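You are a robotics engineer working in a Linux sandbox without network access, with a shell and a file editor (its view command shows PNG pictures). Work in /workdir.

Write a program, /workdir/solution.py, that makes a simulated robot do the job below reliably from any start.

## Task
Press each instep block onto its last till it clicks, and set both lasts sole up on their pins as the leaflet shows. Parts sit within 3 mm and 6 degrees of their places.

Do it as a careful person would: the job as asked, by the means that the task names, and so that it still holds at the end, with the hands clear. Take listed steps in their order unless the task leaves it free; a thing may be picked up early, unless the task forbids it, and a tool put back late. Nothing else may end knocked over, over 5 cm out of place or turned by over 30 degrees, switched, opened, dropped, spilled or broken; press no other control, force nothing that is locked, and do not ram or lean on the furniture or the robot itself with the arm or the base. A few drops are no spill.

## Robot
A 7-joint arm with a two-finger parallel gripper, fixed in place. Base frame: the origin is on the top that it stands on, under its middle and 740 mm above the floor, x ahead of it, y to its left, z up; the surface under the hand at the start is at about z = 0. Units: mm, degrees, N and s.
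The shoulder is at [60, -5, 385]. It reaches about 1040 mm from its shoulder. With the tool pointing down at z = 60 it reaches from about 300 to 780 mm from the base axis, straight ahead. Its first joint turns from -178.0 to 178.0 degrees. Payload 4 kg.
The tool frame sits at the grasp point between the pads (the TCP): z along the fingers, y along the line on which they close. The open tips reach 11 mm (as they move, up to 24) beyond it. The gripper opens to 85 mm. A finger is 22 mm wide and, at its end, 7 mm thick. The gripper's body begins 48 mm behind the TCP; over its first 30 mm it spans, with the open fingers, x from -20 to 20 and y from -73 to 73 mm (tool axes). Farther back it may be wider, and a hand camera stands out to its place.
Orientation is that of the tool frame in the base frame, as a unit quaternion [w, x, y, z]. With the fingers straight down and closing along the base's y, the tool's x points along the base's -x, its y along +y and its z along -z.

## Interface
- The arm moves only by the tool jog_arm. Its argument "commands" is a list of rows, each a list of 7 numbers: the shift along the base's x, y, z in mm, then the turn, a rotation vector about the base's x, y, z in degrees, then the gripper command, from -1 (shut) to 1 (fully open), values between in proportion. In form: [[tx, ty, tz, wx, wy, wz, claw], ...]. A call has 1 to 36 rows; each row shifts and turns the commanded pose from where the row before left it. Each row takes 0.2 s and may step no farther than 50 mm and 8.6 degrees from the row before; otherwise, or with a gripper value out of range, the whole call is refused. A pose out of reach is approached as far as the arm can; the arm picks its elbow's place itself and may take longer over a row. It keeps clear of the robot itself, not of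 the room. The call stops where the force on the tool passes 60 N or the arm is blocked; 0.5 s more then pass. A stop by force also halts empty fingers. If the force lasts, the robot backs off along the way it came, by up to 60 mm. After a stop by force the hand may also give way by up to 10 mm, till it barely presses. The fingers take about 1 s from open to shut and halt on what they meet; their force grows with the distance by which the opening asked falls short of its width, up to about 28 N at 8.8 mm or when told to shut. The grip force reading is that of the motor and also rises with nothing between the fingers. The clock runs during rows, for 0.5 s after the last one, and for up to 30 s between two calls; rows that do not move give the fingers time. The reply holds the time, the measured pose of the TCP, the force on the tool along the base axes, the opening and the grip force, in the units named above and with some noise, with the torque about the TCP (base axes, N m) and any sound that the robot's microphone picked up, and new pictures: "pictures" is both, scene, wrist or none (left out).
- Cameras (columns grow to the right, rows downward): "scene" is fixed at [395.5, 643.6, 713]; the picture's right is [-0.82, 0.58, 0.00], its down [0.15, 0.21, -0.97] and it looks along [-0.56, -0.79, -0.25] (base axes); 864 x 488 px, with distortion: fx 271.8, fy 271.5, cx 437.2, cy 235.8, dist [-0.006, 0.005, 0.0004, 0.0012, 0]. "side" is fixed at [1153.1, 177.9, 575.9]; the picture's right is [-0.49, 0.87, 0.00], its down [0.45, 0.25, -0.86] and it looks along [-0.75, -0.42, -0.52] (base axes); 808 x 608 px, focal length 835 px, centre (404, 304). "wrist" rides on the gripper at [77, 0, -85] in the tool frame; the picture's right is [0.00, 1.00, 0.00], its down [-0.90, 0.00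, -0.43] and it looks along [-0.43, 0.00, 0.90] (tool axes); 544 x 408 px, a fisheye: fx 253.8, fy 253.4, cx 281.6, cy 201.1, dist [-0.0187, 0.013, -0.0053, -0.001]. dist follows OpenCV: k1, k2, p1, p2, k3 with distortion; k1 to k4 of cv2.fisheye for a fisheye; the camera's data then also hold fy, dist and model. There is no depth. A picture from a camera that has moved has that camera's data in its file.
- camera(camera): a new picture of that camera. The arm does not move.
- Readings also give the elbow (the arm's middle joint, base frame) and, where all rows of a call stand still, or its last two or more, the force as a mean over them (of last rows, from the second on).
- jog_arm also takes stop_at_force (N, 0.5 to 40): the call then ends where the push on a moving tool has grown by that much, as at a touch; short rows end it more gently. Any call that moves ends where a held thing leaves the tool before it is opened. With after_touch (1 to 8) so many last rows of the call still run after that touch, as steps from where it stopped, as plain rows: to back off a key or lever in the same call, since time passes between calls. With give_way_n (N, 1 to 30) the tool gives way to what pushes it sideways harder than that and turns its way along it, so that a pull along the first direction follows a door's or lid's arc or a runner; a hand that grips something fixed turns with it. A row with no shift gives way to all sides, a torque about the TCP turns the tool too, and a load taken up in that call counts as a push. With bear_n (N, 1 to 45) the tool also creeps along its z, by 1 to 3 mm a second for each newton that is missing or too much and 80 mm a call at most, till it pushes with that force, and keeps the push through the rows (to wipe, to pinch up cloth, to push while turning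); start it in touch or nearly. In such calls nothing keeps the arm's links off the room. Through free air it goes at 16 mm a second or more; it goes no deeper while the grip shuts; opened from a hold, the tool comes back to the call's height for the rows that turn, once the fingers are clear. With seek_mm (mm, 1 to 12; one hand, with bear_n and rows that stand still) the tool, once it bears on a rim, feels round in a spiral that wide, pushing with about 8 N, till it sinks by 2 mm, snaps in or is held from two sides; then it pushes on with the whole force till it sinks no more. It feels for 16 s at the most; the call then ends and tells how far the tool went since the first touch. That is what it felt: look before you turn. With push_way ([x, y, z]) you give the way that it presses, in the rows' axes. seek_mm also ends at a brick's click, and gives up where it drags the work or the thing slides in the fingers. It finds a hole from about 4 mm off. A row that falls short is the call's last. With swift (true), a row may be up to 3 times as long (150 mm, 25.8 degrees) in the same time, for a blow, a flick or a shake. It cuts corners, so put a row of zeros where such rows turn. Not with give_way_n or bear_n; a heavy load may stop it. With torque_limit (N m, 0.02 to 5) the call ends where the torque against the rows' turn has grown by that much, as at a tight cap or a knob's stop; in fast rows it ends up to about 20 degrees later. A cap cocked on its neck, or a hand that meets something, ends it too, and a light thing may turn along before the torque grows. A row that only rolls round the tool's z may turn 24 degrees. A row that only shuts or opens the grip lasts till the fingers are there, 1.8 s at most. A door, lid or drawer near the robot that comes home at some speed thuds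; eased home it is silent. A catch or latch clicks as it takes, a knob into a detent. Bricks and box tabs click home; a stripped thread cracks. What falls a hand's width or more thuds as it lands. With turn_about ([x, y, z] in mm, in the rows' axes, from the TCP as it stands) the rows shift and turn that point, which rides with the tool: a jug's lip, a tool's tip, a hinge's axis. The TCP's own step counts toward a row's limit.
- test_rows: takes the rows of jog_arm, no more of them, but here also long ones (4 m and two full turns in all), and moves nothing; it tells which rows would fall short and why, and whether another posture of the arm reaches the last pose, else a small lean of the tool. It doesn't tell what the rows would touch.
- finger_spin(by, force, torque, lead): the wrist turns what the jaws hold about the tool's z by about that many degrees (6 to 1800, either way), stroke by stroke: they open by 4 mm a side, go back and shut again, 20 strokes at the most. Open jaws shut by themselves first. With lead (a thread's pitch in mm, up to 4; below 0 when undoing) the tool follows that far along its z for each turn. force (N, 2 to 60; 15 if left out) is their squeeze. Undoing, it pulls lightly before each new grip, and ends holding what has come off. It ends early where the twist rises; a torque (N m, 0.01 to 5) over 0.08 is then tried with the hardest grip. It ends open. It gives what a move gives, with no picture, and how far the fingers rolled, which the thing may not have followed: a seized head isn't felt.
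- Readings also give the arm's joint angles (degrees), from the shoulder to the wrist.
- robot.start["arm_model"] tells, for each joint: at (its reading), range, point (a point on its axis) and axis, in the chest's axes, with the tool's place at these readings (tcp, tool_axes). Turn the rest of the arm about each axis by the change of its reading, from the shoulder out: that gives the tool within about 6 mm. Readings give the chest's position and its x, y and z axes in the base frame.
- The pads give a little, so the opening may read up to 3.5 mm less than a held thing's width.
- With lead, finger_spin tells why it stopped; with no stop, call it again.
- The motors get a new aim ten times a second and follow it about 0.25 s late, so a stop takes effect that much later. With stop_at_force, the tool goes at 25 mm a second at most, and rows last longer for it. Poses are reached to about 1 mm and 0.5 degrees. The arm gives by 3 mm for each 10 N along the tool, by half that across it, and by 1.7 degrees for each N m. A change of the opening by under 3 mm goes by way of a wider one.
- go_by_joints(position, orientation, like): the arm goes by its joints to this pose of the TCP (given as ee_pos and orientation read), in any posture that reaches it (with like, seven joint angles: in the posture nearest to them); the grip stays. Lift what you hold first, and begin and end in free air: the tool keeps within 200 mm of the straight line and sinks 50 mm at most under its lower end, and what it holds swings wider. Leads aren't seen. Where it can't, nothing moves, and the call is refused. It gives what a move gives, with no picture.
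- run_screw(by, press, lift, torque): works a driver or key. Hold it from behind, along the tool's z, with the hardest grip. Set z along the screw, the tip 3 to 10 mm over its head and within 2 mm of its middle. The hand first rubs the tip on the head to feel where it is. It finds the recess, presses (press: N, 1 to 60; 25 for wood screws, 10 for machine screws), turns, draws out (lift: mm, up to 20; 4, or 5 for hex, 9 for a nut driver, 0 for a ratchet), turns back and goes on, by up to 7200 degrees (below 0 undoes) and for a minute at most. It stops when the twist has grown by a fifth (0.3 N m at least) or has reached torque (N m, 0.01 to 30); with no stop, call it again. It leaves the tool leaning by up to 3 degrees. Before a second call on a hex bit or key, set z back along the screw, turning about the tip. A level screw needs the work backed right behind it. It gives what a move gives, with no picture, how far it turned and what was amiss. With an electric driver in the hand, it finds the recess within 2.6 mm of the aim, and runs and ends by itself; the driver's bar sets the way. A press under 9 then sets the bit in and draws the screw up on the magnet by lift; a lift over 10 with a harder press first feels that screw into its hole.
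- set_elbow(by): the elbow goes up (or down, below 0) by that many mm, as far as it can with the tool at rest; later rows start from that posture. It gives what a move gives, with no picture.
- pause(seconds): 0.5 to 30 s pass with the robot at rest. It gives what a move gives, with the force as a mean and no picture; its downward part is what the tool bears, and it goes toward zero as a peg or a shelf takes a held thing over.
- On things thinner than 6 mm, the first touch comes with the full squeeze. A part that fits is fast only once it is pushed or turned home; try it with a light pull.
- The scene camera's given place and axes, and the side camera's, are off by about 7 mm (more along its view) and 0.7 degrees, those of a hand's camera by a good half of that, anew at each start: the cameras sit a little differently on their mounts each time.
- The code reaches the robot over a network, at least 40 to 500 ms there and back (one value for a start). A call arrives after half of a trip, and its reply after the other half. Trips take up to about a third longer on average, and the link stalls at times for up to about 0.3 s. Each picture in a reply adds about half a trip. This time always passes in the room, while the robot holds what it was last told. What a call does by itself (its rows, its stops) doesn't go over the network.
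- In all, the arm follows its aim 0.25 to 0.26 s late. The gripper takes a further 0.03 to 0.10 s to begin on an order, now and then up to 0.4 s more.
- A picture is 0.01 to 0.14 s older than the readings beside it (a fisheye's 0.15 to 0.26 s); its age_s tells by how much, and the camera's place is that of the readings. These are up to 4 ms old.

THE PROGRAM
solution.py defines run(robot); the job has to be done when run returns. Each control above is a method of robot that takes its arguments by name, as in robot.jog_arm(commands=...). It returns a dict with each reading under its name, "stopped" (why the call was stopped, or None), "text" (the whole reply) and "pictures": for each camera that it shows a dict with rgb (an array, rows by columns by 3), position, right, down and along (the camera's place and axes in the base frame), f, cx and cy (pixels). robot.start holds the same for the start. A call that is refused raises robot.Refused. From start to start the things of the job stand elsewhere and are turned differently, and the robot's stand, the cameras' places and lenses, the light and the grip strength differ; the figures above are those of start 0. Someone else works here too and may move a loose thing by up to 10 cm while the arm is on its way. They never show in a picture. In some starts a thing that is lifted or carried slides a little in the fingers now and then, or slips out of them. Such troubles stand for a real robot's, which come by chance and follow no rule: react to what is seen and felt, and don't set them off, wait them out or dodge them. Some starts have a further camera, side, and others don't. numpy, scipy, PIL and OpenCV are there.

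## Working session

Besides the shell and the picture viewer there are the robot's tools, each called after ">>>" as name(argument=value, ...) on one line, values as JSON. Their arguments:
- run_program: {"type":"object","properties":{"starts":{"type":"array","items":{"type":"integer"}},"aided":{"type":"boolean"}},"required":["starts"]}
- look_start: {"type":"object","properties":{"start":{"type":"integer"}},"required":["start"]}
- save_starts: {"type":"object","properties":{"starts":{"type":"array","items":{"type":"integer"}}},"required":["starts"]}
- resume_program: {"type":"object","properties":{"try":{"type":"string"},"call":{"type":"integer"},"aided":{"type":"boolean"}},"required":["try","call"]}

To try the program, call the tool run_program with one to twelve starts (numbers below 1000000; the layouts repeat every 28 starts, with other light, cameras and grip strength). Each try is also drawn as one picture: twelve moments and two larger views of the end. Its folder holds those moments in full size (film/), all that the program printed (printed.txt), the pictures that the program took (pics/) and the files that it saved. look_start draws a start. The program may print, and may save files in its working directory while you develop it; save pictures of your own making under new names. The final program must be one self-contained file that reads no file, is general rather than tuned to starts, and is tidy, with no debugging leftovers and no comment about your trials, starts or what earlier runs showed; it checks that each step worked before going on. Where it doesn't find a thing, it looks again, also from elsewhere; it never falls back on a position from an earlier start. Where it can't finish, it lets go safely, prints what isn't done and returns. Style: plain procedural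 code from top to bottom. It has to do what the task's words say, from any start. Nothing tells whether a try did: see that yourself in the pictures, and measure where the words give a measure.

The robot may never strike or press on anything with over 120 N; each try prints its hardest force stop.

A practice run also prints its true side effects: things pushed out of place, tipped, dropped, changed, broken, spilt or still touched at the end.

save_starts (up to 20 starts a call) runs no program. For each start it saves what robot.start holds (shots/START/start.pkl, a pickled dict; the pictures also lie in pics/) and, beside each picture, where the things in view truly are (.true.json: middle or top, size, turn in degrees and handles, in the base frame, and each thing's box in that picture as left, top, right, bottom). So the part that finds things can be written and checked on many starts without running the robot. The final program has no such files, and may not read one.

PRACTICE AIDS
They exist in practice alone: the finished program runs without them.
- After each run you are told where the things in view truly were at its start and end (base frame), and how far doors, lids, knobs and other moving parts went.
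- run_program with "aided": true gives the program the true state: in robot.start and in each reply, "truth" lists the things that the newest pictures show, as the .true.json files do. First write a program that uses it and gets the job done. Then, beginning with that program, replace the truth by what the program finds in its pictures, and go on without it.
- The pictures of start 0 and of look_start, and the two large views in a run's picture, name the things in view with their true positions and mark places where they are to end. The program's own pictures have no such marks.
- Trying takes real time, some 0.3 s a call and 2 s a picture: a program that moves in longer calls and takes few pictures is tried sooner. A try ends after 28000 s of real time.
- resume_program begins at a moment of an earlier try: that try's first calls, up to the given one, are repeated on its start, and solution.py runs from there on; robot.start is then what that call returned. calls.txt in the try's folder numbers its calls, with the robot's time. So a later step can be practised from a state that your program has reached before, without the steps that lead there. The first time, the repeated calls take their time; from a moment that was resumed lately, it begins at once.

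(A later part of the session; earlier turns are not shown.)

```bash
cd /workdir && ls && ls dev src runs | head -150 && wc -l src/*.py
```

```text
__pycache__
dev
pics
runs
shots
solution.py
src
start0
v
dev:
c004.npy
c_vision_blend.py
cal1.py
cal2.py
calls.py
cam.py
cell0.pkl
cell1.pkl
cell10.pkl
cell11.pkl
cell12.pkl
cell13.pkl
cell14.pkl
cell15.pkl
cell16.pkl
cell17.pkl
cell18.pkl
cell19.pkl
cell2.pkl
cell20.pkl
cell21.pkl
cell22.pkl
cell23.pkl
cell24.pkl
cell25.pkl
cell26.pkl
cell27.pkl
cell3.pkl
cell4.pkl
cell5.pkl
cell6.pkl
cell7.pkl
cell8.pkl
cell9.pkl
col.py
e1.py
e10.py
e11.py
e12.py
e2.py
e3.py
e4.py
e5.py
e6.py
e7.py
e8.py
e9.py
ed.py
env.py
f2.py
fake.py
fall.py
fitlast.py
fitleaf.py
fitstand.py
fk.sh
h1.py
h2.py
h3.py
h4.py
h5.py
hand1.pkl
hand2.pkl
hand3.pkl
hand4.pkl
hole.py
kin0.py
lastfit.pkl
lay.py
lib0.py
logtail.py
m1.py
mc
mc.py
mcr.py
mcv.py
mk.sh
moved.py
n1.py
near.py
out.sh
pinv.py
pv.py
res.sh
restail.py
rp1.py
shapefn.py
sheet.py
shp.py
slips.py
src_029
src_030
src_031
src_032
stable.py
t.py
t1.py
t2.py
t3.py
t4.py
t5.py
t6.py
tr.sh

runs:
002_start1
004_start0
005_start0
006_start0
007_start0
008_start0
009_start0
010_start0
011_start0
012_start0
013_start0
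014_start0
015_start0
016_start0
017_start0
017_start1
018_start10
018_start11
018_start12
018_start13
018_start2
018_start3
018_start4
018_start5
018_start6
018_start7
018_start8
018_start9
019_start14
019_start15
019_start16
019_start17
019_start18
019_start19
019_start20
019_start21
019_start22
019_start23
019_start24
019_start25
020_start26
020_start27
021_start0
022_start0
   79 src/a_head.py
  137 src/b_shapes.py
  263 src/c_vision.py
  346 src/d_arm.py
  144 src/e_moves.py
  239 src/f_find.py
  259 src/g_handle.py
  256 src/h_task.py
 1723 total
```

```bash
cd /workdir && cat src/a_head.py src/b_shapes.py src/c_vision.py
```

```text
"""Press each instep block onto its last and set both lasts sole up on their pins.

Units are mm, degrees and N. A pose is a 4 x 4 matrix in the base frame.
"""
from itertools import combinations, product, takewhile
from types import SimpleNamespace

import cv2
import numpy as np
from scipy.spatial.transform import Rotation

X, Y, Z = 0, 1, 2


class Trouble(Exception):
    """A step did not work; the text says why."""


class Refusal(Trouble):
    """The robot refused a move, and nothing moved."""


# ---------------------------------------------------------------- poses

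def shift(x=0.0, y=0.0, z=0.0):
    pose = np.eye(4)
    pose[:3, 3] = x, y, z
    return pose


def turn(axis, degrees):
    """Pose turned about one axis, or a stack of them for an array of angles."""
    angle = np.radians(np.asarray(degrees, float))
    pose = np.tile(np.eye(4), angle.shape + (1, 1))
    j, k = (axis + 1) % 3, (axis + 2) % 3
    pose[..., j, j] = pose[..., k, k] = np.cos(angle)
    pose[..., k, j] = np.sin(angle)
    pose[..., j, k] = -np.sin(angle)
    return pose


def nudge(step):
    """Pose from a shift and a rotation vector."""
    pose = shift(*step[:3])
    pose[:3, :3] = cv2.Rodrigues(np.radians(np.asarray(step[3:6], float)))[0]
    return pose


def step_between(a, b):
    """Shift and rotation vector, along the base axes, that lead from pose a to pose b."""
    spin = Rotation.from_matrix(b[:3, :3] @ np.swapaxes(a[..., :3, :3], -1, -2)).as_rotvec(degrees=True)
    return np.concatenate([b[:3, 3] - a[..., :3, 3], spin], axis=-1)


def is_near(a, b, distance, degrees):
    step = step_between(a, b)
    return norm(step[:3]) < distance and norm(step[3:]) < degrees


def inverse(pose):
    return np.linalg.inv(pose)


def place(pose, points):
    return np.asarray(points, float) @ pose[:3, :3].T + pose[:3, 3]


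def norm(vectors):
    return np.linalg.norm(vectors, axis=-1)


def bearing(vector):
    return np.degrees(np.arctan2(vector[1], vector[0]))


def wrap(degrees):
    return (degrees + 180) % 360 - 180


# ---------------------------------------------------------------- the things

APART, JOINED, MOUNTED, PRESSED, DONE = range(5)    # how far a last and its block have come

# Hue, its half range, least and most saturation, least brightness.
COLOURS = {"green": (113, 28, 0.17, 1, 14), "yellow": (53, 15, 0.4, 1, 45), "blue": (216, 18, 0.4, 1, 22),
           "slate": (212, 35, 0.08, 0.4, 25), "grey": (0, 181, -1, 0.1, 40), "wood": (24, 12, 0.19, 0.56, 40)}
PAINT = {name: number for number, name in enumerate(["metal", *COLOURS], 1)}
WOOD_TINT = np.array([1.21, 1, 0.84])

# The left last, x to its toe and z up from its sole. Rows: x, bottom, top, middle y, half width, flat top's share.
LAST = np.array([
    [-89.7, 3.2, 62.2, -0.7, 8.9, 0.42], [-86, 1.9, 66.9, -0.6, 16.0, 0.44], [-80, 0.3, 68.7, -0.4, 21.7, 0.47],
    [-70, 0, 68.7, -0.3, 25.6, 0.50], [-56, 0, 68.7, -0.1, 27.4, 0.51], [-38, 0, 68.7, 0.3, 27.8, 0.50],
    [-23, 0, 68.7, 0.9, 28.1, 0.42], [-15, 0, 66.7, 1.3, 28.5, 0.36], [-4, 0, 60.7, 1.5, 29.5, 0.29],
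    [9, 0, 54.8, 1.2, 31.6, 0.24], [22, 0.2, 48.4, 0.6, 33.6, 0.22], [34.5, 0.2, 42.1, -0.2, 34.0, 0.21],
    [49, 0.6, 34.8, -1.0, 32.9, 0.21], [60, 1.7, 31.5, -1.6, 30.3, 0.21], [70, 3.0, 28.1, -2.0, 26.6, 0.21],
    [79, 5.1, 24.5, -2.5, 21.3, 0.22], [87, 7.3, 19.9, -3.2, 12.9, 0.23], [90.2, 8.1, 15.9, -3.5, 5.0, 0.23]])
# Cross-section: share of the height, share of the width there, and what the flat top adds to it.
PROFILE = np.array([[0, 0.07, 0.2, 0.36, 0.53, 0.7, 0.86, 1],
                    [0.92, 1, 1, 0.96, 0.85, 0.66, 0.39, 0],
                    [-0.07, -0.07, 0, 0, 0.11, 0.3, 0.61, 1]])
SEAT = 36.8                     # height of the block's seat
HOLE = -56.1, -0.55, 68.7       # mouth of the left last's hole
# Directions, in a part's own axes, that can point down while it rests; upright comes first.
LAST_RESTS = [(0, 0, -1), (0, 0.97, 0.23), (0, -0.97, 0.23), (0.39, 0, 0.92)]
BLOCK_RESTS = [(0, 0, -1), (-1, 0, 0), (0.14, 0.88, 0.45), (0.14, -0.88, 0.45), (0.44, 0, 0.9)]
# Directions that may point down as a part is let go, so that it settles upright or at least nearer to it.
LAST_RELEASES = [(0, 0.52, -0.85), (0, -0.52, -0.85), (0.33, 0.52, 0.79), (0.33, -0.52, 0.79)]
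BLOCK_RELEASES = [(-0.6, 0, -0.8), (0.82, 0, -0.57), (0, 0.7, -0.7), (0, -0.7, -0.7)]
# Where a part can be held, the better place first; the fingers close along y.
LAST_HOLDS = [shift(-20, 0, 25), shift(-35, 0, 34.5) @ turn(X, 90)]
BLOCK_HOLDS = [shift(-3, 0, SEAT + 7), shift(5.7, 0, SEAT + 5) @ turn(Z, 90)]

# The stand has x the way the toes are to point and y towards its left pin.
PLATE = 12.0                    # the height of its plate
PIN = 5.0, 60.0                 # the left pin
COLLAR, COLLAR_TOP, PIN_TOP = 12.0, 55.5, 82.0      # the radius and height of a pin's collar, and its own height
SAG = 4                         # the play of the pin lets the toe of a last hang down


def make_shape(pieces):
    """A shape from convex pieces: (colour, vertices, 0), or for a label 1 or -1 as it faces up or down."""
    points = np.concatenate([vertices for _, vertices, _ in pieces]).astype(float)
    ends = np.cumsum([len(vertices) for _, vertices, _ in pieces])
    return SimpleNamespace(points=points, middle=(points.min(axis=0) + points.max(axis=0)) / 2,
                           pieces=[(colour, np.arange(end - len(vertices), end))
                                   for (colour, vertices, _), end in zip(pieces, ends)],
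                           middles=np.array([vertices.mean(axis=0) for _, vertices, _ in pieces]),
                           facing=np.array([facing for _, _, facing in pieces]))


def loft(colour, rings):
    return [(colour, np.r_[a, b], 0) for a, b in zip(rings, rings[1:])]


def label(colour, x, y, z, length, width, facing):
    corners = [[x + i * length / 2, y + j * width / 2, z] for i in (-1, 1) for j in (-1, 1)]
    return [(colour, np.array(corners), facing)]


def circle(x, y, z, radius):
    return place(shift(x, y, z), turn(Z, np.arange(0, 360, 30))[:, :3, 0] * radius)


def last_ring(row, hand, low=-np.inf, high=np.inf):
    """Cross-section of a last at one row of its table, cut off below low and above high."""
    x, bottom, top, middle, width, flat = row
    z = np.clip(bottom + PROFILE[0] * (top - bottom), low, high)
    half = width * np.interp((z - bottom) / (top - bottom), PROFILE[0], PROFILE[1] + flat * PROFILE[2])
    return np.c_[np.full(2 * len(z), x), hand * np.r_[middle + half, middle - half], np.r_[z, z]]


def make_pair(name, hand, colour):
    """A last and its block, which share one frame when joined; hand is 1 for left and -1 for right."""
    heel, cone, notch, toe = LAST[:6], LAST[5:7], LAST[6:12], LAST[11:]
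    body = loft("green", [last_ring(row, hand) for row in heel])
    body += loft("green", [last_ring(row, hand, low=SEAT) for row in cone])
    body += loft("green", [last_ring(row, hand, high=SEAT) for row in [cone[0], *notch]])
    body += loft("green", [last_ring(row, hand) for row in toe])
    body += label(colour, -33.6, -0.45 * hand, 69.2, 16.5, 16.5, 1) + label(colour, 25, -0.5 * hand, 0, 18.5, 36.6, -1)
    body.append(("metal", circle(HOLE[X], HOLE[Y] * hand, HOLE[Z], 8.3), 1))
    wedge = loft(colour, [last_ring(row, hand, low=SEAT) for row in notch])
    pair = SimpleNamespace(hand=hand, colour=colour, bare=make_shape(body), whole=make_shape(body + wedge),
                           stage=APART, failures=0)
    pair.last = make_part(f"{name} last", pair, "green", pair.bare, LAST_RESTS, LAST_RELEASES, LAST_HOLDS)
    pair.block = make_part(f"{colour} block", pair, colour, make_shape(wedge), BLOCK_RESTS, BLOCK_RELEASES, BLOCK_HOLDS)
    return pair


def make_part(name, pair, colour, shape, rests, releases, holds):
    """A loose part; astray means that its pose is only a hint of where to look for it."""
    return SimpleNamespace(name=name, pair=pair, colour=colour, shape=shape, rests=rests, releases=releases,
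                           holds=holds, pose=None, astray=True)


def make_stand():
    pieces = loft("slate", [np.array([[x, y, z] for x in (-44.3, 44.3) for z in (0, PLATE)])
                            for y in np.linspace(-109.5, 109.5, 10)])
    for colour, y in (("yellow", PIN[1]), ("blue", -PIN[1])):
        pieces += label(colour, -28, y, PLATE + 0.2, 24.8, 26.4, 1)
        pieces += loft("metal", [circle(PIN[0], y, z, COLLAR) for z in (20, COLLAR_TOP)])
        pieces += loft("metal", [circle(PIN[0], y, z, 5) for z in (COLLAR_TOP, PIN_TOP)])
    return make_shape(pieces)


def make_leaflet():
    """The leaflet's board, which leans back along x."""
    edges = np.linspace(-212, 212, 5)
    return make_shape([piece for pair in zip(edges, edges[1:]) for piece in loft(
        "grey", [np.array([[-95 + 150 * t, y, 265 * t] for y in pair]) for t in np.linspace(0, 1, 9)])])


def resting(shape, down):
    """Pose of a shape that lies on the bench with the given side down and its middle over the origin."""
    pose = np.eye(4)
    pose[:3, :3] = Rotation.align_vectors([[0, 0, -1]], [down])[0].as_matrix()
    x, y, _ = place(pose, shape.middle)
    return shift(-x, -y, -place(pose, shape.points)[:, Z].min()) @ pose


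def nearest_rest(part, pose):
    return max(part.rests, key=lambda down: -pose[Z, :3] @ down)


def is_upright(part, pose):
    """Whether a part in that pose stands flat on the bench."""
    return pose[Z, Z] > 0.9995 and abs(place(pose, part.shape.points)[:, Z].min()) < 1


def middle_of(part):
    return place(part.pose, part.shape.middle)


STAND, LEAFLET = make_stand(), make_leaflet()


# ---------------------------------------------------------------- pictures

# Leeway of a fit: shifts along and turns about x, y and z.
LYING_FLAT = np.array([30, 30, 0.05, 0.02, 0.02, 30])
LYING_ANYHOW = np.array([30, 30, 3, 12, 12, 30])
IN_HAND = np.array([6, 1, 6, 2, 8, 3])
ON_PIN = np.array([3, 3, 0.3, 0.5, 2, 20])


def colour_masks(rgb):
    hue, saturation, value = cv2.split(cv2.cvtColor(cv2.GaussianBlur(rgb, (0, 0), 0.7), cv2.COLOR_RGB2HSV))
    masks = {name: (abs(wrap(hue - mid)) < width) & (saturation > low) & (saturation <= high) & (value > dark)
             for name, (mid, width, low, high, dark) in COLOURS.items()}
    masks["slate"] |= masks["grey"]
    return value, masks


def white_balance(picture):
    """Channel gains that give the wooden bench its usual tint."""
    rgb = np.asarray(picture["rgb"], np.float32)
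    gains = np.ones(3, np.float32)
    for _ in range(3):
        wood = rgb[colour_masks(rgb * gains)[1]["wood"]] + 1
        if len(wood) > 3000:
            gains = np.float32(WOOD_TINT / np.median(wood / wood[:, 1:2], axis=0))
    return gains


def make_view(picture, position, gains):
    """A hand-camera picture with its pose, a mask and a contrast map for each colour, and where fingers blind it."""
    u, _, vt = np.linalg.svd(np.array([picture["right"], picture["down"], picture["along"]], float).T)
    pose = shift(*position)
    pose[:3, :3] = u @ vt
    rgb = np.asarray(picture["rgb"], np.float32) * gains
    r, g, b = cv2.split(rgb)
    maps = {"green": np.minimum(g - r, g - b), "yellow": np.minimum(r, g) - b, "blue": b - r, "slate": b - r}
    value, masks = colour_masks(rgb)
    dark = (value < 0.35 * np.percentile(value, 70)) & ~masks["green"] & ~masks["blue"]
    blind = cv2.dilate(cv2.morphologyEx(np.uint8(dark), cv2.MORPH_OPEN, np.ones((13, 13))), np.ones((9, 9))) > 0
    return SimpleNamespace(rgb=rgb, pose=pose, maps=maps, masks=masks, value=value, blind=blind,
                           focal=np.array([picture["f"], picture["fy"]]),
                           centre=np.array([picture["cx"], picture["cy"]]), dist=picture["dist"])


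def lens_gain(view, angle):
    return 1 + angle ** 2 * np.polyval(view.dist[::-1], angle ** 2)


def project(view, mount, points):
    """Pixels of base-frame points; mount is the camera's offset from its nominal place."""
    camera = view.pose @ mount
    local = (points - camera[:3, 3]) @ camera[:3, :3]
    radius = np.hypot(local[..., 0], local[..., 1]) + 1e-9
    angle = np.minimum(np.arctan2(radius, local[..., 2]), 1.6)
    return view.centre + view.focal * local[..., :2] * (angle * lens_gain(view, angle) / radius)[..., None]


def at_height(view, mount, pixels, height):
    """Where the rays through pixels meet a level plane; rays that miss it end far away."""
    flat = (np.asarray(pixels, float) - view.centre) / view.focal
    angle = radius = norm(flat)[..., None] + 1e-9
    for _ in range(5):
        angle = radius / lens_gain(view, angle)
    camera = view.pose @ mount
    rays = np.concatenate([flat / radius * np.sin(angle), np.cos(angle)], axis=-1) @ camera[:3, :3].T
    return camera[:3, 3] + rays * (height - camera[Z, 3]) / np.minimum(rays[..., Z:], -0.01)


def sample(image, pixels):
    pixels = pixels.astype(np.float32)
    return cv2.remap(np.asarray(image, np.float32), pixels[..., 0], pixels[..., 1], cv2.INTER_LINEAR)


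def draw_shape(view, mount, shape, pose):
    """Paint a shape's convex pieces from far to near, each with its colour's number, and list their hulls."""
    pixels = project(view, mount, place(pose, shape.points))
    sight = place(inverse(pose), (view.pose @ mount)[:3, 3]) - shape.middles
    distance = norm(sight)
    is_label = shape.facing != 0
    canvas, hulls = np.zeros(view.value.shape, np.uint8), {}
    for k in np.argsort(1e4 * is_label - distance):
        if is_label[k] and sight[k, Z] * shape.facing[k] < 0.2 * distance[k]:
            continue
        colour, index = shape.pieces[k]
        hull = index[cv2.convexHull(pixels[index].astype(np.float32), returnPoints=False)[:, 0]]
        cv2.fillConvexPoly(canvas, np.round(pixels[hull] * 16).astype(np.int32), PAINT[colour], shift=4)
        hulls.setdefault(colour, []).append(hull)
    return canvas, hulls, pixels


def outline(view, mount, shape, pose):
    """For each colour, points of the shape on that colour's visible outline, their pixels and their normals."""
    canvas, hulls, pixels = draw_shape(view, mount, shape, pose)
    for colour in sorted(hulls.keys() & view.maps.keys()):
        first = np.concatenate(hulls[colour])
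        second = np.concatenate([np.roll(hull, -1) for hull in hulls[colour]])
        side = pixels[second] - pixels[first]
        count = np.clip(np.round(norm(side) / 4), 1, 30).astype(int) * (norm(side) > 0.7)
        if not count.any():
            continue
        edge = np.repeat(np.arange(len(first)), count)
        share = np.concatenate([(np.arange(n) + 0.5) / n for n in count if n])[:, None]
        points = shape.points[first[edge]] * (1 - share) + shape.points[second[edge]] * share
        at = project(view, mount, place(pose, points))
        normal = side[edge][:, ::-1] * [1, -1] / norm(side[edge])[:, None]
        inside, outside = sample(canvas == PAINT[colour], np.array([at - 2 * normal, at + 1.6 * normal]))
        keep = (inside > 0.5) & (outside < 0.3) & (at > 4).all(axis=1) & (at < np.flip(canvas.shape) - 5).all(axis=1)
        keep &= sample(view.blind, at[None])[0] < 0.5
        if keep.any():
            yield colour, points[keep], at[keep], normal[keep]


def find_edges(view, colour, at, normal, reach):
    """Offset along each normal to the nearest place where the colour ends, and whether there is one."""
    steps = np.arange(-reach - 3, reach + 3.1, 0.5)
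    line = at[:, None] + normal[:, None] * steps[:, None]
    level, inside, bright = (sample(image, line) for image in (view.maps[colour], view.masks[colour], view.value))
    drop = (level[:, 4:-8] + level[:, 5:-7] - level[:, 7:-5] - level[:, 8:-4]) / 2
    ends = (inside[:, :-12] + inside[:, 2:-10] > 0.9) & (inside[:, 12:] < 0.5) & (drop > 4)
    ends &= bright[:, 12:] > np.maximum(0.3 * bright[:, :-12], 25)     # not a finger or a printed letter
    ends[:, 1:-1] &= (drop[:, 1:-1] >= drop[:, :-2]) & (drop[:, 1:-1] > drop[:, 2:])
    ends[:, [0, -1]] = False
    merit = np.where(ends, drop / (1 + 3 * (steps[6:-6] / reach) ** 2), 0)
    best = np.clip(merit.argmax(axis=1), 1, merit.shape[1] - 2)
    rows = np.arange(len(at))
    before, peak, after = (drop[rows, best + k] for k in (-1, 0, 1))
    return steps[6:-6][best] + 0.25 * (after - before) / np.maximum(2 * peak - before - after, 1e-3), ends[rows, best]


def solve(errors, step, leeway, scale):
    """One round of robust least squares from step; leeway says how far from zero each unknown may be."""
    base = errors(step)
    slopes = np.array([(errors(step + 0.01 * unit) - base) / 0.01 for unit in np.eye(len(step))])
    change = np.zeros(len(step))
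    for spread in scale * np.array([6, 3, 2, 1, 1, 1]):
        weighted = slopes / (1 + ((base + change @ slopes) / spread) ** 2)
        change = -np.linalg.solve(weighted @ slopes.T + np.diag(leeway ** -2.0), weighted @ base + step / leeway ** 2)
    return step + change


def fit(views, mount, shape, pose, leeway, reaches=(9, 5, 3, 2), axes=np.eye(4)):
    """Move a shape till its outline lies on the pictures' edges; gives the pose and the share that does."""
    pivot = axes.copy()
    pivot[:3, 3] = place(pose, shape.middle)
    local = inverse(pivot) @ pose

    def errors(step):
        moved = pivot @ nudge(step) @ local
        return np.concatenate([((project(view, mount, place(moved, points)) - edge) * normal).sum(axis=1)
                               for view, points, edge, normal in matches])

    step = np.zeros(6)
    for reach in reaches:
        matches, total = [], 0
        for view in views:
            for colour, points, at, normal in outline(view, mount, shape, pivot @ nudge(step) @ local):
                offset, found = find_edges(view, colour, at, normal, reach)
                matches.append((view, points[found], (at + normal * offset[:, None])[found], normal[found]))
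                total += len(at)
        if sum(len(match[1]) for match in matches) < 10:
            return pose, 0.0
        step = solve(errors, step, leeway, reach / 5)
    return pivot @ nudge(step) @ local, (abs(errors(step)) < 0.9).sum() / total


def centroid(mask):
    moments = cv2.moments(mask, binaryImage=True)
    return np.array([moments["m10"], moments["m01"]]) / max(moments["m00"], 1), moments["m00"]


def detect(views, mount, shape, attitudes, mask):
    """For each blob in a mask of the first view, the (pose, support) of the shape that suits all views best."""
    mask = cv2.morphologyEx(np.uint8(mask & ~views[0].blind), cv2.MORPH_OPEN, np.ones((3, 3)))
    count, blobs = cv2.connectedComponents(cv2.morphologyEx(mask, cv2.MORPH_CLOSE, np.ones((5, 5))))
    for number in range(1, count):
        blob = np.uint8(blobs == number)
        centre, area = centroid(blob)
        if area < 90 or norm(at_height(views[0], mount, centre, 20) - views[0].pose[:3, 3]) > 800:
            continue
        guesses = [guess for rest in attitudes for guess in guess_poses(views[0], mount, shape, rest, blob)]
        fits = [fit(views[:1], mount, shape, pose, LYING_ANYHOW) for overlap, pose in guesses if overlap > 0.5]
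        fits = [fit(views, mount, shape, pose, LYING_ANYHOW) for pose, support in fits if support > 0.5]
        if fits:
            pose, support = max(fits, key=lambda item: item[1])
            flat = shift(*place(pose, shape.middle)[:2]) @ turn(Z, bearing(pose[:, X])) @ resting(shape, (0, 0, -1))
            upright = fit(views, mount, shape, flat, LYING_FLAT) if pose[Z, Z] > 0.98 else (None, 0)
            yield upright if upright[1] > max(support - 0.1, 0.5) else (pose, support)


def guess_poses(view, mount, shape, rest, blob):
    """Centre the shape on a blob at every turn; gives (overlap, pose) for the turns that beat their neighbours."""
    centre, area = centroid(blob)
    height = np.percentile(place(rest, shape.points)[:, Z], 45)
    spot = at_height(view, mount, centre, height)
    guesses = []
    for yaw in range(0, 360, 15):
        pose = shift(*spot[:2]) @ turn(Z, yaw) @ rest
        canvas = draw_shape(view, mount, shape, pose)[0]
        drawn, size = centroid(canvas)
        if not 0.3 < area / max(size, 1) < 2.5:
            return []
        moved = cv2.warpAffine(canvas, np.c_[np.eye(2), centre - drawn], blob.shape[::-1], flags=cv2.INTER_NEAREST)
        common = np.count_nonzero(moved * blob)
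        guesses.append((common / (area + size - common), shift(*(spot - at_height(view, mount, drawn, height))) @ pose))
    return [guess for k, guess in enumerate(guesses) if guess[0] >= max(guesses[k - 1][0], guesses[k - 23][0])]


def wood_grain(view, mount, points):
    """The bench's grain at a grid of points, and where a patch of it can be used."""
    pixels = project(view, mount, points)
    shade = sample(np.log(view.rgb.sum(axis=2) + 10), pixels)
    usable = sample(cv2.blur(view.masks["wood"].astype(np.float32), (5, 5)), pixels) > 0.7
    usable &= norm(points - view.pose[:3, 3]) < 1.9 * view.pose[Z, 3]
    return (cv2.GaussianBlur(shade, (0, 0), 1) - cv2.GaussianBlur(shade, (0, 0), 5),
            cv2.erode(usable.astype(np.uint8), np.ones((41, 41)), borderValue=0))


def match_patch(first, second, row, column, reach, half=14):
    """How far a patch of one grain picture lies off in another, and how sharply each way; or None."""
    wide = half + reach
    if min(row, column) < wide or max(row, column) + wide >= len(first):
        return None
    scores = cv2.matchTemplate(second[row - wide:row + wide + 1, column - wide:column + wide + 1],
                               first[row - half:row + half + 1, column - half:column + half + 1], cv2.TM_CCOEFF_NORMED)
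    _, best, _, (u, v) = cv2.minMaxLoc(scores)
    if best < 0.6 or min(u, v) == 0 or max(u, v) == 2 * reach:
        return None
    near = scores[v - 1:v + 2, u - 1:u + 2]
    twist = (near[0, 2] + near[2, 0] - near[0, 0] - near[2, 2]) / 4
    curve = np.array([[2 * best - near[1, 0] - near[1, 2], twist], [twist, 2 * best - near[0, 1] - near[2, 1]]])
    if np.linalg.eigvalsh(curve)[0] < 0.003:
        return None
    fraction = np.linalg.solve(curve, [near[1, 2] - near[1, 0], near[2, 1] - near[0, 1]]) / 2
    return np.array([u, v]) - reach + fraction, np.linalg.cholesky(10 * curve)


def calibrate(views, centre):
    """The camera's offset from its nominal place at which the wood's grain coincides in all views."""
    span = np.arange(-220.0, 220)
    points = np.dstack([*np.meshgrid(span + centre[X], span + centre[Y]), np.zeros((len(span), len(span)))])

    def errors(step):
        return np.concatenate([np.einsum("ni,nij->nj", (at_height(a, nudge(step), here, 0)
                                                        - at_height(b, nudge(step), there, 0))[:, :2], sharp).ravel()
                               for a, b, here, there, sharp in matches])

    step = np.zeros(6)
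    for reach in (18, 5, 3):
        mount, matches = nudge(step), []
        grains = [(view, *wood_grain(view, mount, points)) for view in views]
        for (a, first, usable_a), (b, second, usable_b) in combinations(grains, 2):
            patches = [(points[row, column], match_patch(first, second, row, column, reach))
                       for row, column in 20 * np.argwhere((usable_a & usable_b)[::20, ::20])]
            patches = [(point, point + [*match[0], 0], match[1]) for point, match in patches if match]
            if patches:
                here, there, sharp = map(np.array, zip(*patches))
                matches.append((a, b, project(a, mount, here), project(b, mount, there), sharp))
        if sum(len(match[2]) for match in matches) < 60:
            return None
        step = solve(errors, step, np.array([10, 10, 10, 1, 1, 1.0]), 0.3)
    return nudge(step)
```

```bash
cd /workdir && cat src/d_arm.py src/e_moves.py
```

```text
# ---------------------------------------------------------------- the arm and the room round it

cell = SimpleNamespace()        # what is known of the robot and the bench; filled in by set_up

DOWN = turn(Y, 180)             # the tool pointing straight down
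CAMERA = shift(76.9, 0, -84.6) @ turn(Y, -25.4)     # in the tool's frame, z along its view
JOINTS = [(Z, 1), (Y, 1), (Z, -1), (Y, 1), (Z, -1), (Y, 1), (Z, -1)]
MESH, SPAN = 5, 1150            # cell size and half width of the maps of the bench
GRID = np.dstack([*np.mgrid[-SPAN:SPAN + 1:MESH, -SPAN:SPAN + 1:MESH][::-1], np.zeros((2 * SPAN // MESH + 1,) * 2)])
NO_LOAD = np.zeros((0, 3))
CLEARANCE = 30                  # kept under the hand and its load on the way
RANDOM = np.random.default_rng(0)
DETOUR = 500                    # the strain charged for carrying a part by the joints, not by a level way


def lattice(*ranges):
    return np.array(list(product(*(np.linspace(low, high, (high - low) // 30 + 2) for low, high in ranges))))


def make_hand():
    """Points on the open fingers, the gripper's body and what is bolted to it, in the tool's frame."""
    finger = np.r_[lattice((-11, 11), (24, 48), (-20, 19)), lattice((-14, 14), (40, 62), (-48, -25)),
                   lattice((-20, 20), (0, 71), (-78, -48))]
    return np.concatenate([finger, finger * [1, -1, 1], *(circle(0, 0, z, 46) for z in range(-290, -80, 40)),
                           lattice((55, 100), (-20, 20), (-120, -75)), lattice((-55, -40), (-25, 25), (-110, -65)),
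                           lattice((50, 75), (-45, 45), (-160, -125))])


HAND = make_hand()
# The robot's own plate, column and camera mast.
FOOT = make_shape([("metal", lattice((-95, 125), (-125, 210), (100, 100)), 0), ("metal", circle(60, 0, 450, 65), 0),
                   ("metal", circle(-55, 165, 1100, 25), 0)])
ELBOW_ROOM = make_shape([("metal", circle(-55, 165, 1100, 118), 0)])    # kept free of the arm round the mast


def joint_frames(postures):
    """Frames of the seven joints and of the tool, for an array of postures."""
    frames, frame = [], shift(*cell.shoulder)
    for k, (axis, sense) in enumerate(JOINTS):
        frame = frame @ turn(axis, sense * postures[..., k])
        frames.append(frame)
        if axis == Y:
            frame = frame @ shift(z=cell.links[k // 2])
    return np.stack([*frames, frame @ turn(Z, 180)], axis=-3)


def postures_for(pose):
    """Postures that reach a pose, with the elbow swung to either side and the wrist bent either way."""
    upper, fore, hand = cell.links
    wrist = place(pose, [0, 0, -hand]) - cell.shoulder
    reach = norm(wrist)
    if not 200 < reach < upper + fore - 1:
        return np.zeros((0, 7))
    ahead = wrist / reach
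    aside = np.cross(ahead, [0, 0, 1]) / norm(ahead[:2])
    along = (upper ** 2 - fore ** 2 + reach ** 2) / (2 * reach)
    swing = np.radians(np.arange(-70, 71, 10))[:, None]
    elbow = along * ahead + np.sqrt(upper ** 2 - along ** 2) * (np.cos(swing) * np.cross(aside, ahead)
                                                                + np.sin(swing) * aside)
    postures, frame = np.zeros((len(swing), 7)), np.eye(3)
    for k, link in ((0, elbow), (2, wrist - elbow), (4, pose[:3, Z])):
        x, y, z = (link[..., None, :] @ frame)[..., 0, :].T
        heading, bend = np.degrees([np.arctan2(y, x), np.arctan2(np.hypot(x, y), z)])
        postures[:, k], postures[:, k + 1] = JOINTS[k][1] * heading, bend
        frame = frame @ (turn(Z, heading) @ turn(Y, bend))[:, :3, :3]
    postures[:, 6] = -bearing((-pose[:3, X] @ frame).T)
    return wrap(np.r_[postures, postures * [1, 1, 1, 1, 1, -1, 1] + [0, 0, 0, 0, 180, 0, 180]])


def present_posture():
    return np.array(cell.reading["joint angles"], float)


def follow(postures, poses):
    """The postures passed when the arm is jogged through poses, always by the least joint motion."""
    track = []
    for pose in poses:
        for _ in range(2):
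            frames = joint_frames(postures)
            axes = np.stack([sense * frames[:, k, :3, axis] for k, (axis, sense) in enumerate(JOINTS)], axis=1)
            slopes = np.dstack([np.radians(np.cross(axes, frames[:, 7:, :3, 3] - frames[:, :7, :3, 3])), axes])
            square = slopes.transpose(0, 2, 1) @ slopes + 1e-4 * np.eye(6)
            postures = postures + (slopes @ np.linalg.solve(square, step_between(frames[:, 7], pose)[..., None]))[..., 0]
        track.append(postures)
    return np.array(track)


def in_between(poses, stride, degrees):
    """Poses along the straight lines through the given ones, no farther apart than stride and degrees."""
    filled = [poses[0]]
    for first, second in zip(poses, poses[1:]):
        step = step_between(first, second)
        count = int(max(norm(step[:3]) / stride, norm(step[3:]) / degrees)) + 1
        filled += [shift(*first[:3, 3]) @ nudge(step * k / count) @ shift(*-first[:3, 3]) @ first
                   for k in range(1, count + 1)]
    return np.array(filled)


def squares(points):
    return np.clip(np.round((points[..., :2] + SPAN) / MESH).astype(np.int32), 0, len(GRID) - 1)


def read_map(chart, points):
    index = squares(points)
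    return chart[index[..., Y], index[..., X]]


def disc(radius):
    return cv2.getStructuringElement(cv2.MORPH_ELLIPSE, (2 * round(radius / MESH) + 1,) * 2)


def height_map(shape, pose):
    heights, points = np.zeros(GRID.shape[:2], np.float32), place(pose, shape.points)
    for _, index in sorted(shape.pieces, key=lambda piece: points[piece[1], Z].max()):
        cv2.fillConvexPoly(heights, cv2.convexHull(squares(points[index])), max(float(points[index, Z].max()), 1))
    return heights


def note_footprint(shape, pose):
    """Mark the bench under a known thing, so that it is not taken for a strange one."""
    cell.wood |= cv2.dilate(height_map(shape, pose), disc(20)) > 0


def bench_map():
    """The bench, 790 deep from the wall and as long as the wood round the stand; and the wall behind the leaflet."""
    local = place(inverse(cell.stand), GRID)
    depth = place(inverse(cell.stand) @ cell.leaflet, [115, 0, 0])[X] - local[..., X]
    strip = (depth > 0) & (depth < 790)
    patches = cv2.connectedComponents(np.uint8(strip & cell.wood & (depth < 500)))[1]
    right, left = np.percentile(local[patches == read_map(patches, cell.stand[:3, 3]), Y], [0.3, 99.7])
    return strip & (local[..., Y] > right) & (local[..., Y] < left), depth <= 0


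def distance_inside(area):
    return MESH * cv2.distanceTransform(np.uint8(area), cv2.DIST_L2, 5)


def gap_between(part, other):
    """How far apart two parts are, seen from above."""
    first, second = (place(item.pose, item.shape.points[::2])[:, :2] for item in (part, other))
    return norm(first[:, None] - second).min()


def lies_on(part, other):
    """Whether a block lies loose on top of a last."""
    return (part is part.pair.block and other is other.pair.last and middle_of(part)[Z] > 36
            and gap_between(part, other) < 12)


def map_room(ignored=None):
    """Maps of the bench, without a part that is held, or one that is ignored and what it lies on.

    tight, wide and arm: heights of what is in the way, widened for the hand at work, under way and for the arm.
    space: distance to the nearest thing or edge. toll: how bad a place it is for a part to fall.
    """
    heights = height_map(FOOT, np.eye(4))
    safe = heights == 0
    if cell.leaflet is not None:
        bench, wall = bench_map()
        strange = cv2.morphologyEx(np.uint8(bench & ~cell.wood), cv2.MORPH_OPEN, disc(15))
        heights = np.max([heights, 130 * strange, np.float32(2000) * wall, height_map(LEAFLET, cell.leaflet)], axis=0)
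        safe = bench & (heights == 0)
        heights = np.maximum(heights, height_map(STAND, cell.stand))
    for part in cell.parts:
        if part.pose is not None and part is not cell.held and part is not ignored and not (ignored and lies_on(ignored, part)):
            heights = np.maximum(heights, height_map(part.shape, part.pose))
    tight, wide, arm = (cv2.dilate(heights, disc(radius)) for radius in (7, 25, 70))
    arm = np.maximum(arm, height_map(ELBOW_ROOM, np.eye(4)))
    space = distance_inside(safe & (heights == 0))
    toll = (1 + 6 * np.maximum(1 - space / 100, 0) + 20 * np.maximum(1 - distance_inside(safe) / 200, 0) ** 2
            + np.maximum(abs(norm(GRID[..., :2] - cell.shoulder[:2]) - 500) - 170, 0) / 6)
    return SimpleNamespace(tight=tight, wide=wide, arm=arm, space=space, toll=toll)


def carried(poses, points):
    """Where points are that ride on each of the poses."""
    return points @ np.swapaxes(poses[..., :3, :3], -1, -2) + poses[..., None, :3, 3]


def load_of(part, grip):
    """Points of a part, if there is one, in the frame of the tool that holds it."""
    return place(inverse(grip), part.shape.points[::5]) if part else NO_LOAD


def headroom(chart, poses, points):
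    """Height above a map of each of the points, which ride on each of the poses."""
    moved = carried(poses, points)
    return moved[..., Z] - read_map(chart, moved)


def arm_headroom(room, frames):
    shoulder, elbow, wrist = (frames[..., k:k + 1, :3, 3] for k in (1, 3, 5))
    shares = np.linspace(0, 1, 6)[:, None]
    points = np.concatenate([elbow + (shoulder - elbow) * shares / 2, elbow + (wrist - elbow) * shares], axis=-2)
    return points[..., Z] - 60 - read_map(room.arm, points)


def raised(room, pose, load):
    """The pose, lifted till the hand and its load are well clear of all that they can be lifted over."""
    lifts = CLEARANCE - headroom(room.wide, pose, np.r_[HAND, load])
    return shift(z=lifts.max(where=lifts < 400, initial=0)) @ pose


def strains(room, postures, path, legs=()):
    """How hard it is to jog along a path from each of the postures; infinite where the arm cannot.

    The legs, each (part, grip, poses), are strokes to which a part is to be carried after that.
    """
    track = follow(postures, path)
    frames, moves = joint_frames(track), abs(np.diff(track, axis=0))
    margins = (cell.swing - abs(track - cell.middle)).min(axis=0)
    usable = (margins.min(axis=1) > 6) & (arm_headroom(room, frames).min(axis=(0, 2)) > 0)
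    usable &= (norm(frames[:, :, 7, :3, 3] - path[:, None, :3, 3]).max(axis=0) < 3) & (moves.max(axis=(0, 2)) < 35)
    strain = np.where(usable, (np.maximum(30 - margins, 0) ** 2).sum(axis=1) / 10 + moves.sum(axis=(0, 2)) / 20, np.inf)
    if legs and usable.any():
        strain[usable] += np.minimum(plan_carry(room, track[-1, usable], path[-1], legs)[0], DETOUR)
    return strain


def plan_stroke(room, poses, load, legs=()):
    """How hard it is for the arm to jog through poses, and the best posture for the first; or None."""
    points = np.r_[HAND, load]
    if headroom(room.tight, np.array(poses), points).min() < -1 or not len(postures_for(poses[-1])):
        return None
    entry, leave = raised(room, poses[0], load), raised(room, poses[-1], load)
    path, postures = in_between([entry, *poses, leave], 50, 12), postures_for(entry)
    postures = postures[(abs(postures - cell.middle) < cell.swing - 6).all(axis=1)]
    if not len(postures) or headroom(room.tight, path, points).min() < -1:
        return None
    if headroom(room.wide, np.array([entry, leave]), points).min() < CLEARANCE - 1:
        return None
    strain = (strains(room, postures, path, legs) + abs(postures[:, 2]) / 8
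              + abs(postures - present_posture()).sum(axis=1) / 15)
    if strain.min() == np.inf:
        return None
    return strain.min(), follow(postures[[strain.argmin()]], in_between([entry, poses[0]], 50, 12))[-1, 0]


def way_across(room, start, goal, shares):
    """Points at shares of a way that keeps, as far as it can, over bare wood and within easy reach."""
    bends = np.array(list(product(np.linspace(-0.6, 0.6, 25), np.linspace(-0.3, 0.3, 13))))
    aside = bends @ np.sin(np.outer([np.pi, 2 * np.pi], shares))
    ways = start + np.outer(shares, goal - start) + aside[..., None] * np.cross([0, 0, 1], goal - start)
    return ways[(norm(np.diff(ways, axis=1)) * read_map(room.toll, ways[:, 1:])).sum(axis=1).argmin()]


def level_way(room, part, grip, start, goal, long_way):
    """Poses that take a part from start to goal, low and level; what tilting it needs is done at one end."""
    spin = goal @ inverse(start)
    yaw = bearing([spin[X, X] + spin[Y, Y], spin[Y, X] - spin[X, Y]])
    tilt = step_between(start, turn(Z, -yaw) @ goal) * [0, 0, 0, 1, 1, 1]
    yaw -= long_way * np.copysign(360, yaw)
    moving, tilting = int(max(norm(goal[:3, 3] - start[:3, 3]) / 20, abs(yaw) / 6.5)) + 2, int(norm(tilt) / 6.5) + 1
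    steps = np.arange(moving + tilting + 1)
    tilt_first = abs((start @ inverse(grip))[Z, X]) > 0.7      # the part is on end
    along = np.clip((steps - tilting * tilt_first) / moving, 0, 1)
    tilted = np.clip((steps - moving * (not tilt_first)) / tilting, 0, 1)
    poses = turn(Z, yaw * along) @ np.array([nudge(tilt * share) for share in tilted]) @ start
    poses[:, :3, 3] = way_across(room, start[:3, 3], goal[:3, 3], along)
    heights = poses[:, Z, 3] + CLEARANCE - headroom(room.wide, poses, np.r_[HAND, load_of(part, grip)]).min(axis=1)
    heights[[0, -1]] = np.maximum(heights[[0, -1]], poses[[0, -1], Z, 3])
    poses[:, Z, 3] = np.minimum((heights - 12 * abs(steps - steps[:, None])).max(axis=1), 900)
    return poses


def plan_carry(room, postures, start, legs):
    """How hard it is from each posture to go through the legs by level ways, and the best way to the first leg."""
    (part, grip, poses), *later = legs
    best, best_way = np.full(len(postures), np.inf), None
    for long_way in (False, True):
        way = level_way(room, part, grip, start, poses[0], long_way)
        path = in_between([start, *way[::2], *poses, shift(z=30) @ poses[-1]], 60, 15)
        strain = strains(room, postures, path, later)
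        best, best_way = np.minimum(best, strain), way if strain.min() < best.min() else best_way
        if best.min() < DETOUR:
            break
    return best, best_way


def choose(room, options, load=NO_LOAD, enough=8, legs_for=lambda tag: []):
    """A plan for the best of the options (cost, strokes, tag), a stroke being poses to jog through; or None.

    The plan holds the tag, the first pose, the posture for it and, if a part is held, a level way there if any.
    """
    found, whole_room = [], cell.held and map_room()
    for cost, (poses, *others), tag in sorted(options, key=lambda option: option[0]):
        later = list(takewhile(bool, (plan_stroke(room, stroke, load) for stroke in others)))
        first = len(later) == len(others) and plan_stroke(room, poses, load, legs_for(tag))
        if not first:
            continue
        (strain, posture), way = first, None
        if cell.held:
            legs = [(cell.held, cell.grip, poses), *legs_for(tag)]
            carry, way = plan_carry(whole_room, present_posture()[None], tool_pose(), legs)
            strain = strain + DETOUR if way is None else carry[0]
        found.append(SimpleNamespace(cost=cost + strain + sum(plan[0] for plan in later), strain=strain, tag=tag,
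                                     pose=poses[0], posture=posture, way=way))
        if len(found) >= enough * (4 if all(plan.strain >= DETOUR for plan in found) else 1):
            break
    return min(found, key=lambda plan: plan.cost, default=None)


def joint_line(postures, degrees):
    """Postures along the straight lines through the given ones, without the first."""
    return np.concatenate([np.linspace(a, b, int(abs(b - a).max() / degrees) + 2)[1:]
                           for a, b in zip(postures, postures[1:])])


def route_cost(room, postures, load):
    """Length of a route, weighted for carrying a load high or away from bare wood, and its count of clashes.

    Those that the arm has at the start do not count while it is leaving them.
    """
    line = joint_line(postures, 3)
    frames = joint_frames(line)
    tools = frames[:, 7]
    near = (headroom(room.wide, tools, np.r_[HAND, load]) < 15).sum(axis=1) + (arm_headroom(room, frames) < -10).sum(axis=1)
    clashes = (near - np.minimum.accumulate(near)).sum()
    way = norm(np.diff(tools[:, :3, 3], axis=0)) + 2 * norm(np.diff(line, axis=0))
    if len(load):
        way *= 1 + (tools[1:, Z, 3] / 200) ** 2 + read_map(room.toll, tools[1:, :3, 3]) / 3
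    return way.sum() + 1e5 * (clashes > 0) + 100 * near.sum(), clashes


def find_route(room, start, goal, load):
    """Postures that lead from start to goal: the straight line in joint angles, bent where that pays."""
    def through(postures):
        return np.array([start, *np.clip(postures, cell.middle - cell.swing + 8, cell.middle + cell.swing - 8), goal])

    route = np.linspace(start, goal, 4)
    straight = route_cost(room, route, load)
    drawn_in = [through(np.array([start, goal]) + [0, -back, 0, bend, 0, 0, 0])
                for back, bend in product((12, 25, 40, 60), (0, 20, 40))]
    route = min([route, *drawn_in], key=lambda route: route_cost(room, route, load)) if straight[1] else route
    cost, clashes = route_cost(room, route, load)
    for spread in [30, 12, 5] * 150 * bool(straight[1] or len(load)):
        change = RANDOM.normal(size=7) + RANDOM.normal(size=(2, 7)) / 2
        trial = through(route[1:3] + spread * (RANDOM.random(7) < 0.4) * change)
        score = route_cost(room, trial, load)
        if score[0] < cost:
            route, (cost, clashes) = trial, score
    if clashes:
        raise Trouble("no free way for the arm")
    return route if cost < 0.8 * straight[0] else np.array([start, goal])


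# ---------------------------------------------------------------- moving and looking

def lose(part, near):
    part.pose, part.astray = shift(*near[:2]) @ resting(part.shape, part.rests[0]), True


def command(control, **arguments):
    """Use one of the robot's controls, and notice if a block clicks home or pops off, or a held part has gone."""
    try:
        cell.reading = getattr(cell.robot, control)(**arguments)
    except cell.robot.Refused as refusal:
        raise Refusal(f"a move was refused: {refusal}") from None
    pair = cell.held.pair if cell.held else cell.pair
    gap, here = cell.reading["finger_gap"], cell.reading["ee_pos"]
    if heard("snap") and pair.stage == APART:
        pair.stage, pair.last.shape, pair.block.pose, pair.block.astray = JOINED, pair.whole, None, True
        cell.held = None if cell.held is pair.block else cell.held
    if heard("pop") and pair.stage >= JOINED:
        pair.stage, pair.last.shape = APART, pair.bare
        lose(pair.last, here)
        lose(pair.block, here)
        cell.held = None if gap < 33 else cell.held
        raise Trouble(f"the {pair.block.name} popped off its last")
    if cell.held and gap < 33:
        part, cell.held = cell.held, None
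        lose(part, here)
        raise Trouble(f"the {part.name} slipped out of the fingers")
    return cell.reading


def heard(sound):
    return any(line.startswith("heard") and sound in line for line in cell.reading["text"].splitlines())


def tool_pose():
    pose = shift(*cell.reading["ee_pos"])
    pose[:3, :3] = Rotation.from_quat(np.roll(cell.reading["orientation"], -1)).as_matrix()
    return pose


def still_rows(count):
    return [[0, 0, 0, 0, 0, 0, cell.claw]] * count


def jog(poses, stride=25, rest=2, **options):
    """Jog along straight lines through poses; tells whether something stopped the tool."""
    path = in_between([tool_pose(), *poses], stride, 7)
    rows = [[*step_between(a, b).tolist(), cell.claw] for a, b in zip(path, path[1:])] + still_rows(rest)
    return any(command("jog_arm", commands=rows[k:k + 36], **options)["stopped"] for k in range(0, len(rows), 36))


def glide(poses, stride=25, **options):
    """Jog through free air."""
    if jog(poses, stride, **options):
        raise Trouble(f"the hand was stopped: {cell.reading['stopped']}")


def settle_at(pose, stride=25, **options):
    """Jog to a pose and take out what is left of the error."""
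    glide([pose], stride, **options)
    for _ in range(3):
        if is_near(tool_pose(), pose, 0.8, 0.5) or norm(cell.reading["ft_force"]) > 10:
            break
        glide([pose])
    if not is_near(tool_pose(), pose, 3, 3):
        raise Trouble("the hand fell short of its place")


def feel_down(depth, force):
    """Lower the tool slowly by up to depth; tells whether it met that force."""
    return jog([shift(z=-depth) @ tool_pose()], 2, 0, stop_at_force=force)


def set_fingers(opening):
    cell.claw = float(np.clip(opening / 42.5 - 1, -1, 1))
    command("jog_arm", commands=still_rows(7))


def lift_clear(room):
    clear = raised(room, tool_pose(), load_of(cell.held, cell.grip))
    if clear[Z, 3] > tool_pose()[Z, 3] + 8:
        glide([clear], 15)


def swing_to(start, goal):
    """Go by the joints from one posture to another; a move that the robot refuses is made in two halves."""
    tool = joint_frames(goal)[7]
    orientation = np.roll(Rotation.from_matrix(tool[:3, :3]).as_quat(), 1)
    try:
        command("go_by_joints", position=tool[:3, 3].tolist(), orientation=orientation.tolist(), like=goal.tolist())
    except Refusal:
        if abs(goal - start).max() < 8:
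            raise
        swing_to(start, (start + goal) / 2)
        swing_to((start + goal) / 2, goal)
    if cell.reading["stopped"]:
        raise Trouble(f"the arm was stopped: {cell.reading['stopped']}")


def go_to(plan):
    """Go to a plan's first pose: by its level way, or else up, over by the joints and down."""
    if plan.way is not None:
        trace("level", len(plan.way), plan.way[:, Z, 3].max())
        glide([*plan.way, plan.pose])
        return
    cell.held and trace("BY JOINTS")
    room, load = map_room(), load_of(cell.held, cell.grip)
    lift_clear(room)
    entry = raised(room, plan.pose, load)
    start = follow(present_posture()[None], [tool_pose()])[-1, 0]
    goal = follow(plan.posture[None], in_between([plan.pose, entry], 50, 12))[-1, 0]
    stages = [start, *joint_line(find_route(room, start, goal, load), 50)]
    for first, second in zip(stages, stages[1:]):
        swing_to(first, second)
    if entry[Z, 3] > plan.pose[Z, 3] + 3:
        glide([plan.pose], 15)


def note_wood(view):
    near = norm(GRID - view.pose[:3, 3]) < 2.4 * view.pose[Z, 3]
    cell.wood |= near & (sample(view.masks["wood"], project(view, cell.mount, GRID)) > 0.9)


def look():
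    """Take a picture with the hand at rest."""
    picture = command("jog_arm", commands=still_rows(2), pictures="wrist")["pictures"]["wrist"]
    view = make_view(picture, (tool_pose() @ CAMERA)[:3, 3], cell.gains)
    note_wood(view)
    return view


def look_at(target, distance, side=None, slant=-10):
    """Look down at a point; side is the bearing that the hand should have, if that matters."""
    options = []
    for yaw, lean in product(range(0, 360, 30), (-55, -45, -30, -10, 15, 35)):
        pose = shift(*target) @ turn(Z, yaw) @ DOWN @ turn(Y, lean) @ shift(z=-distance) @ inverse(CAMERA)
        options.append((3 * abs(lean - slant) + (0 if side is None else 3 * abs(wrap(yaw - side))), [[pose]], None))
    plan = choose(map_room(), options, enough=16)
    if not plan:
        raise Trouble("no place to look from")
    go_to(plan)
    return look()
```

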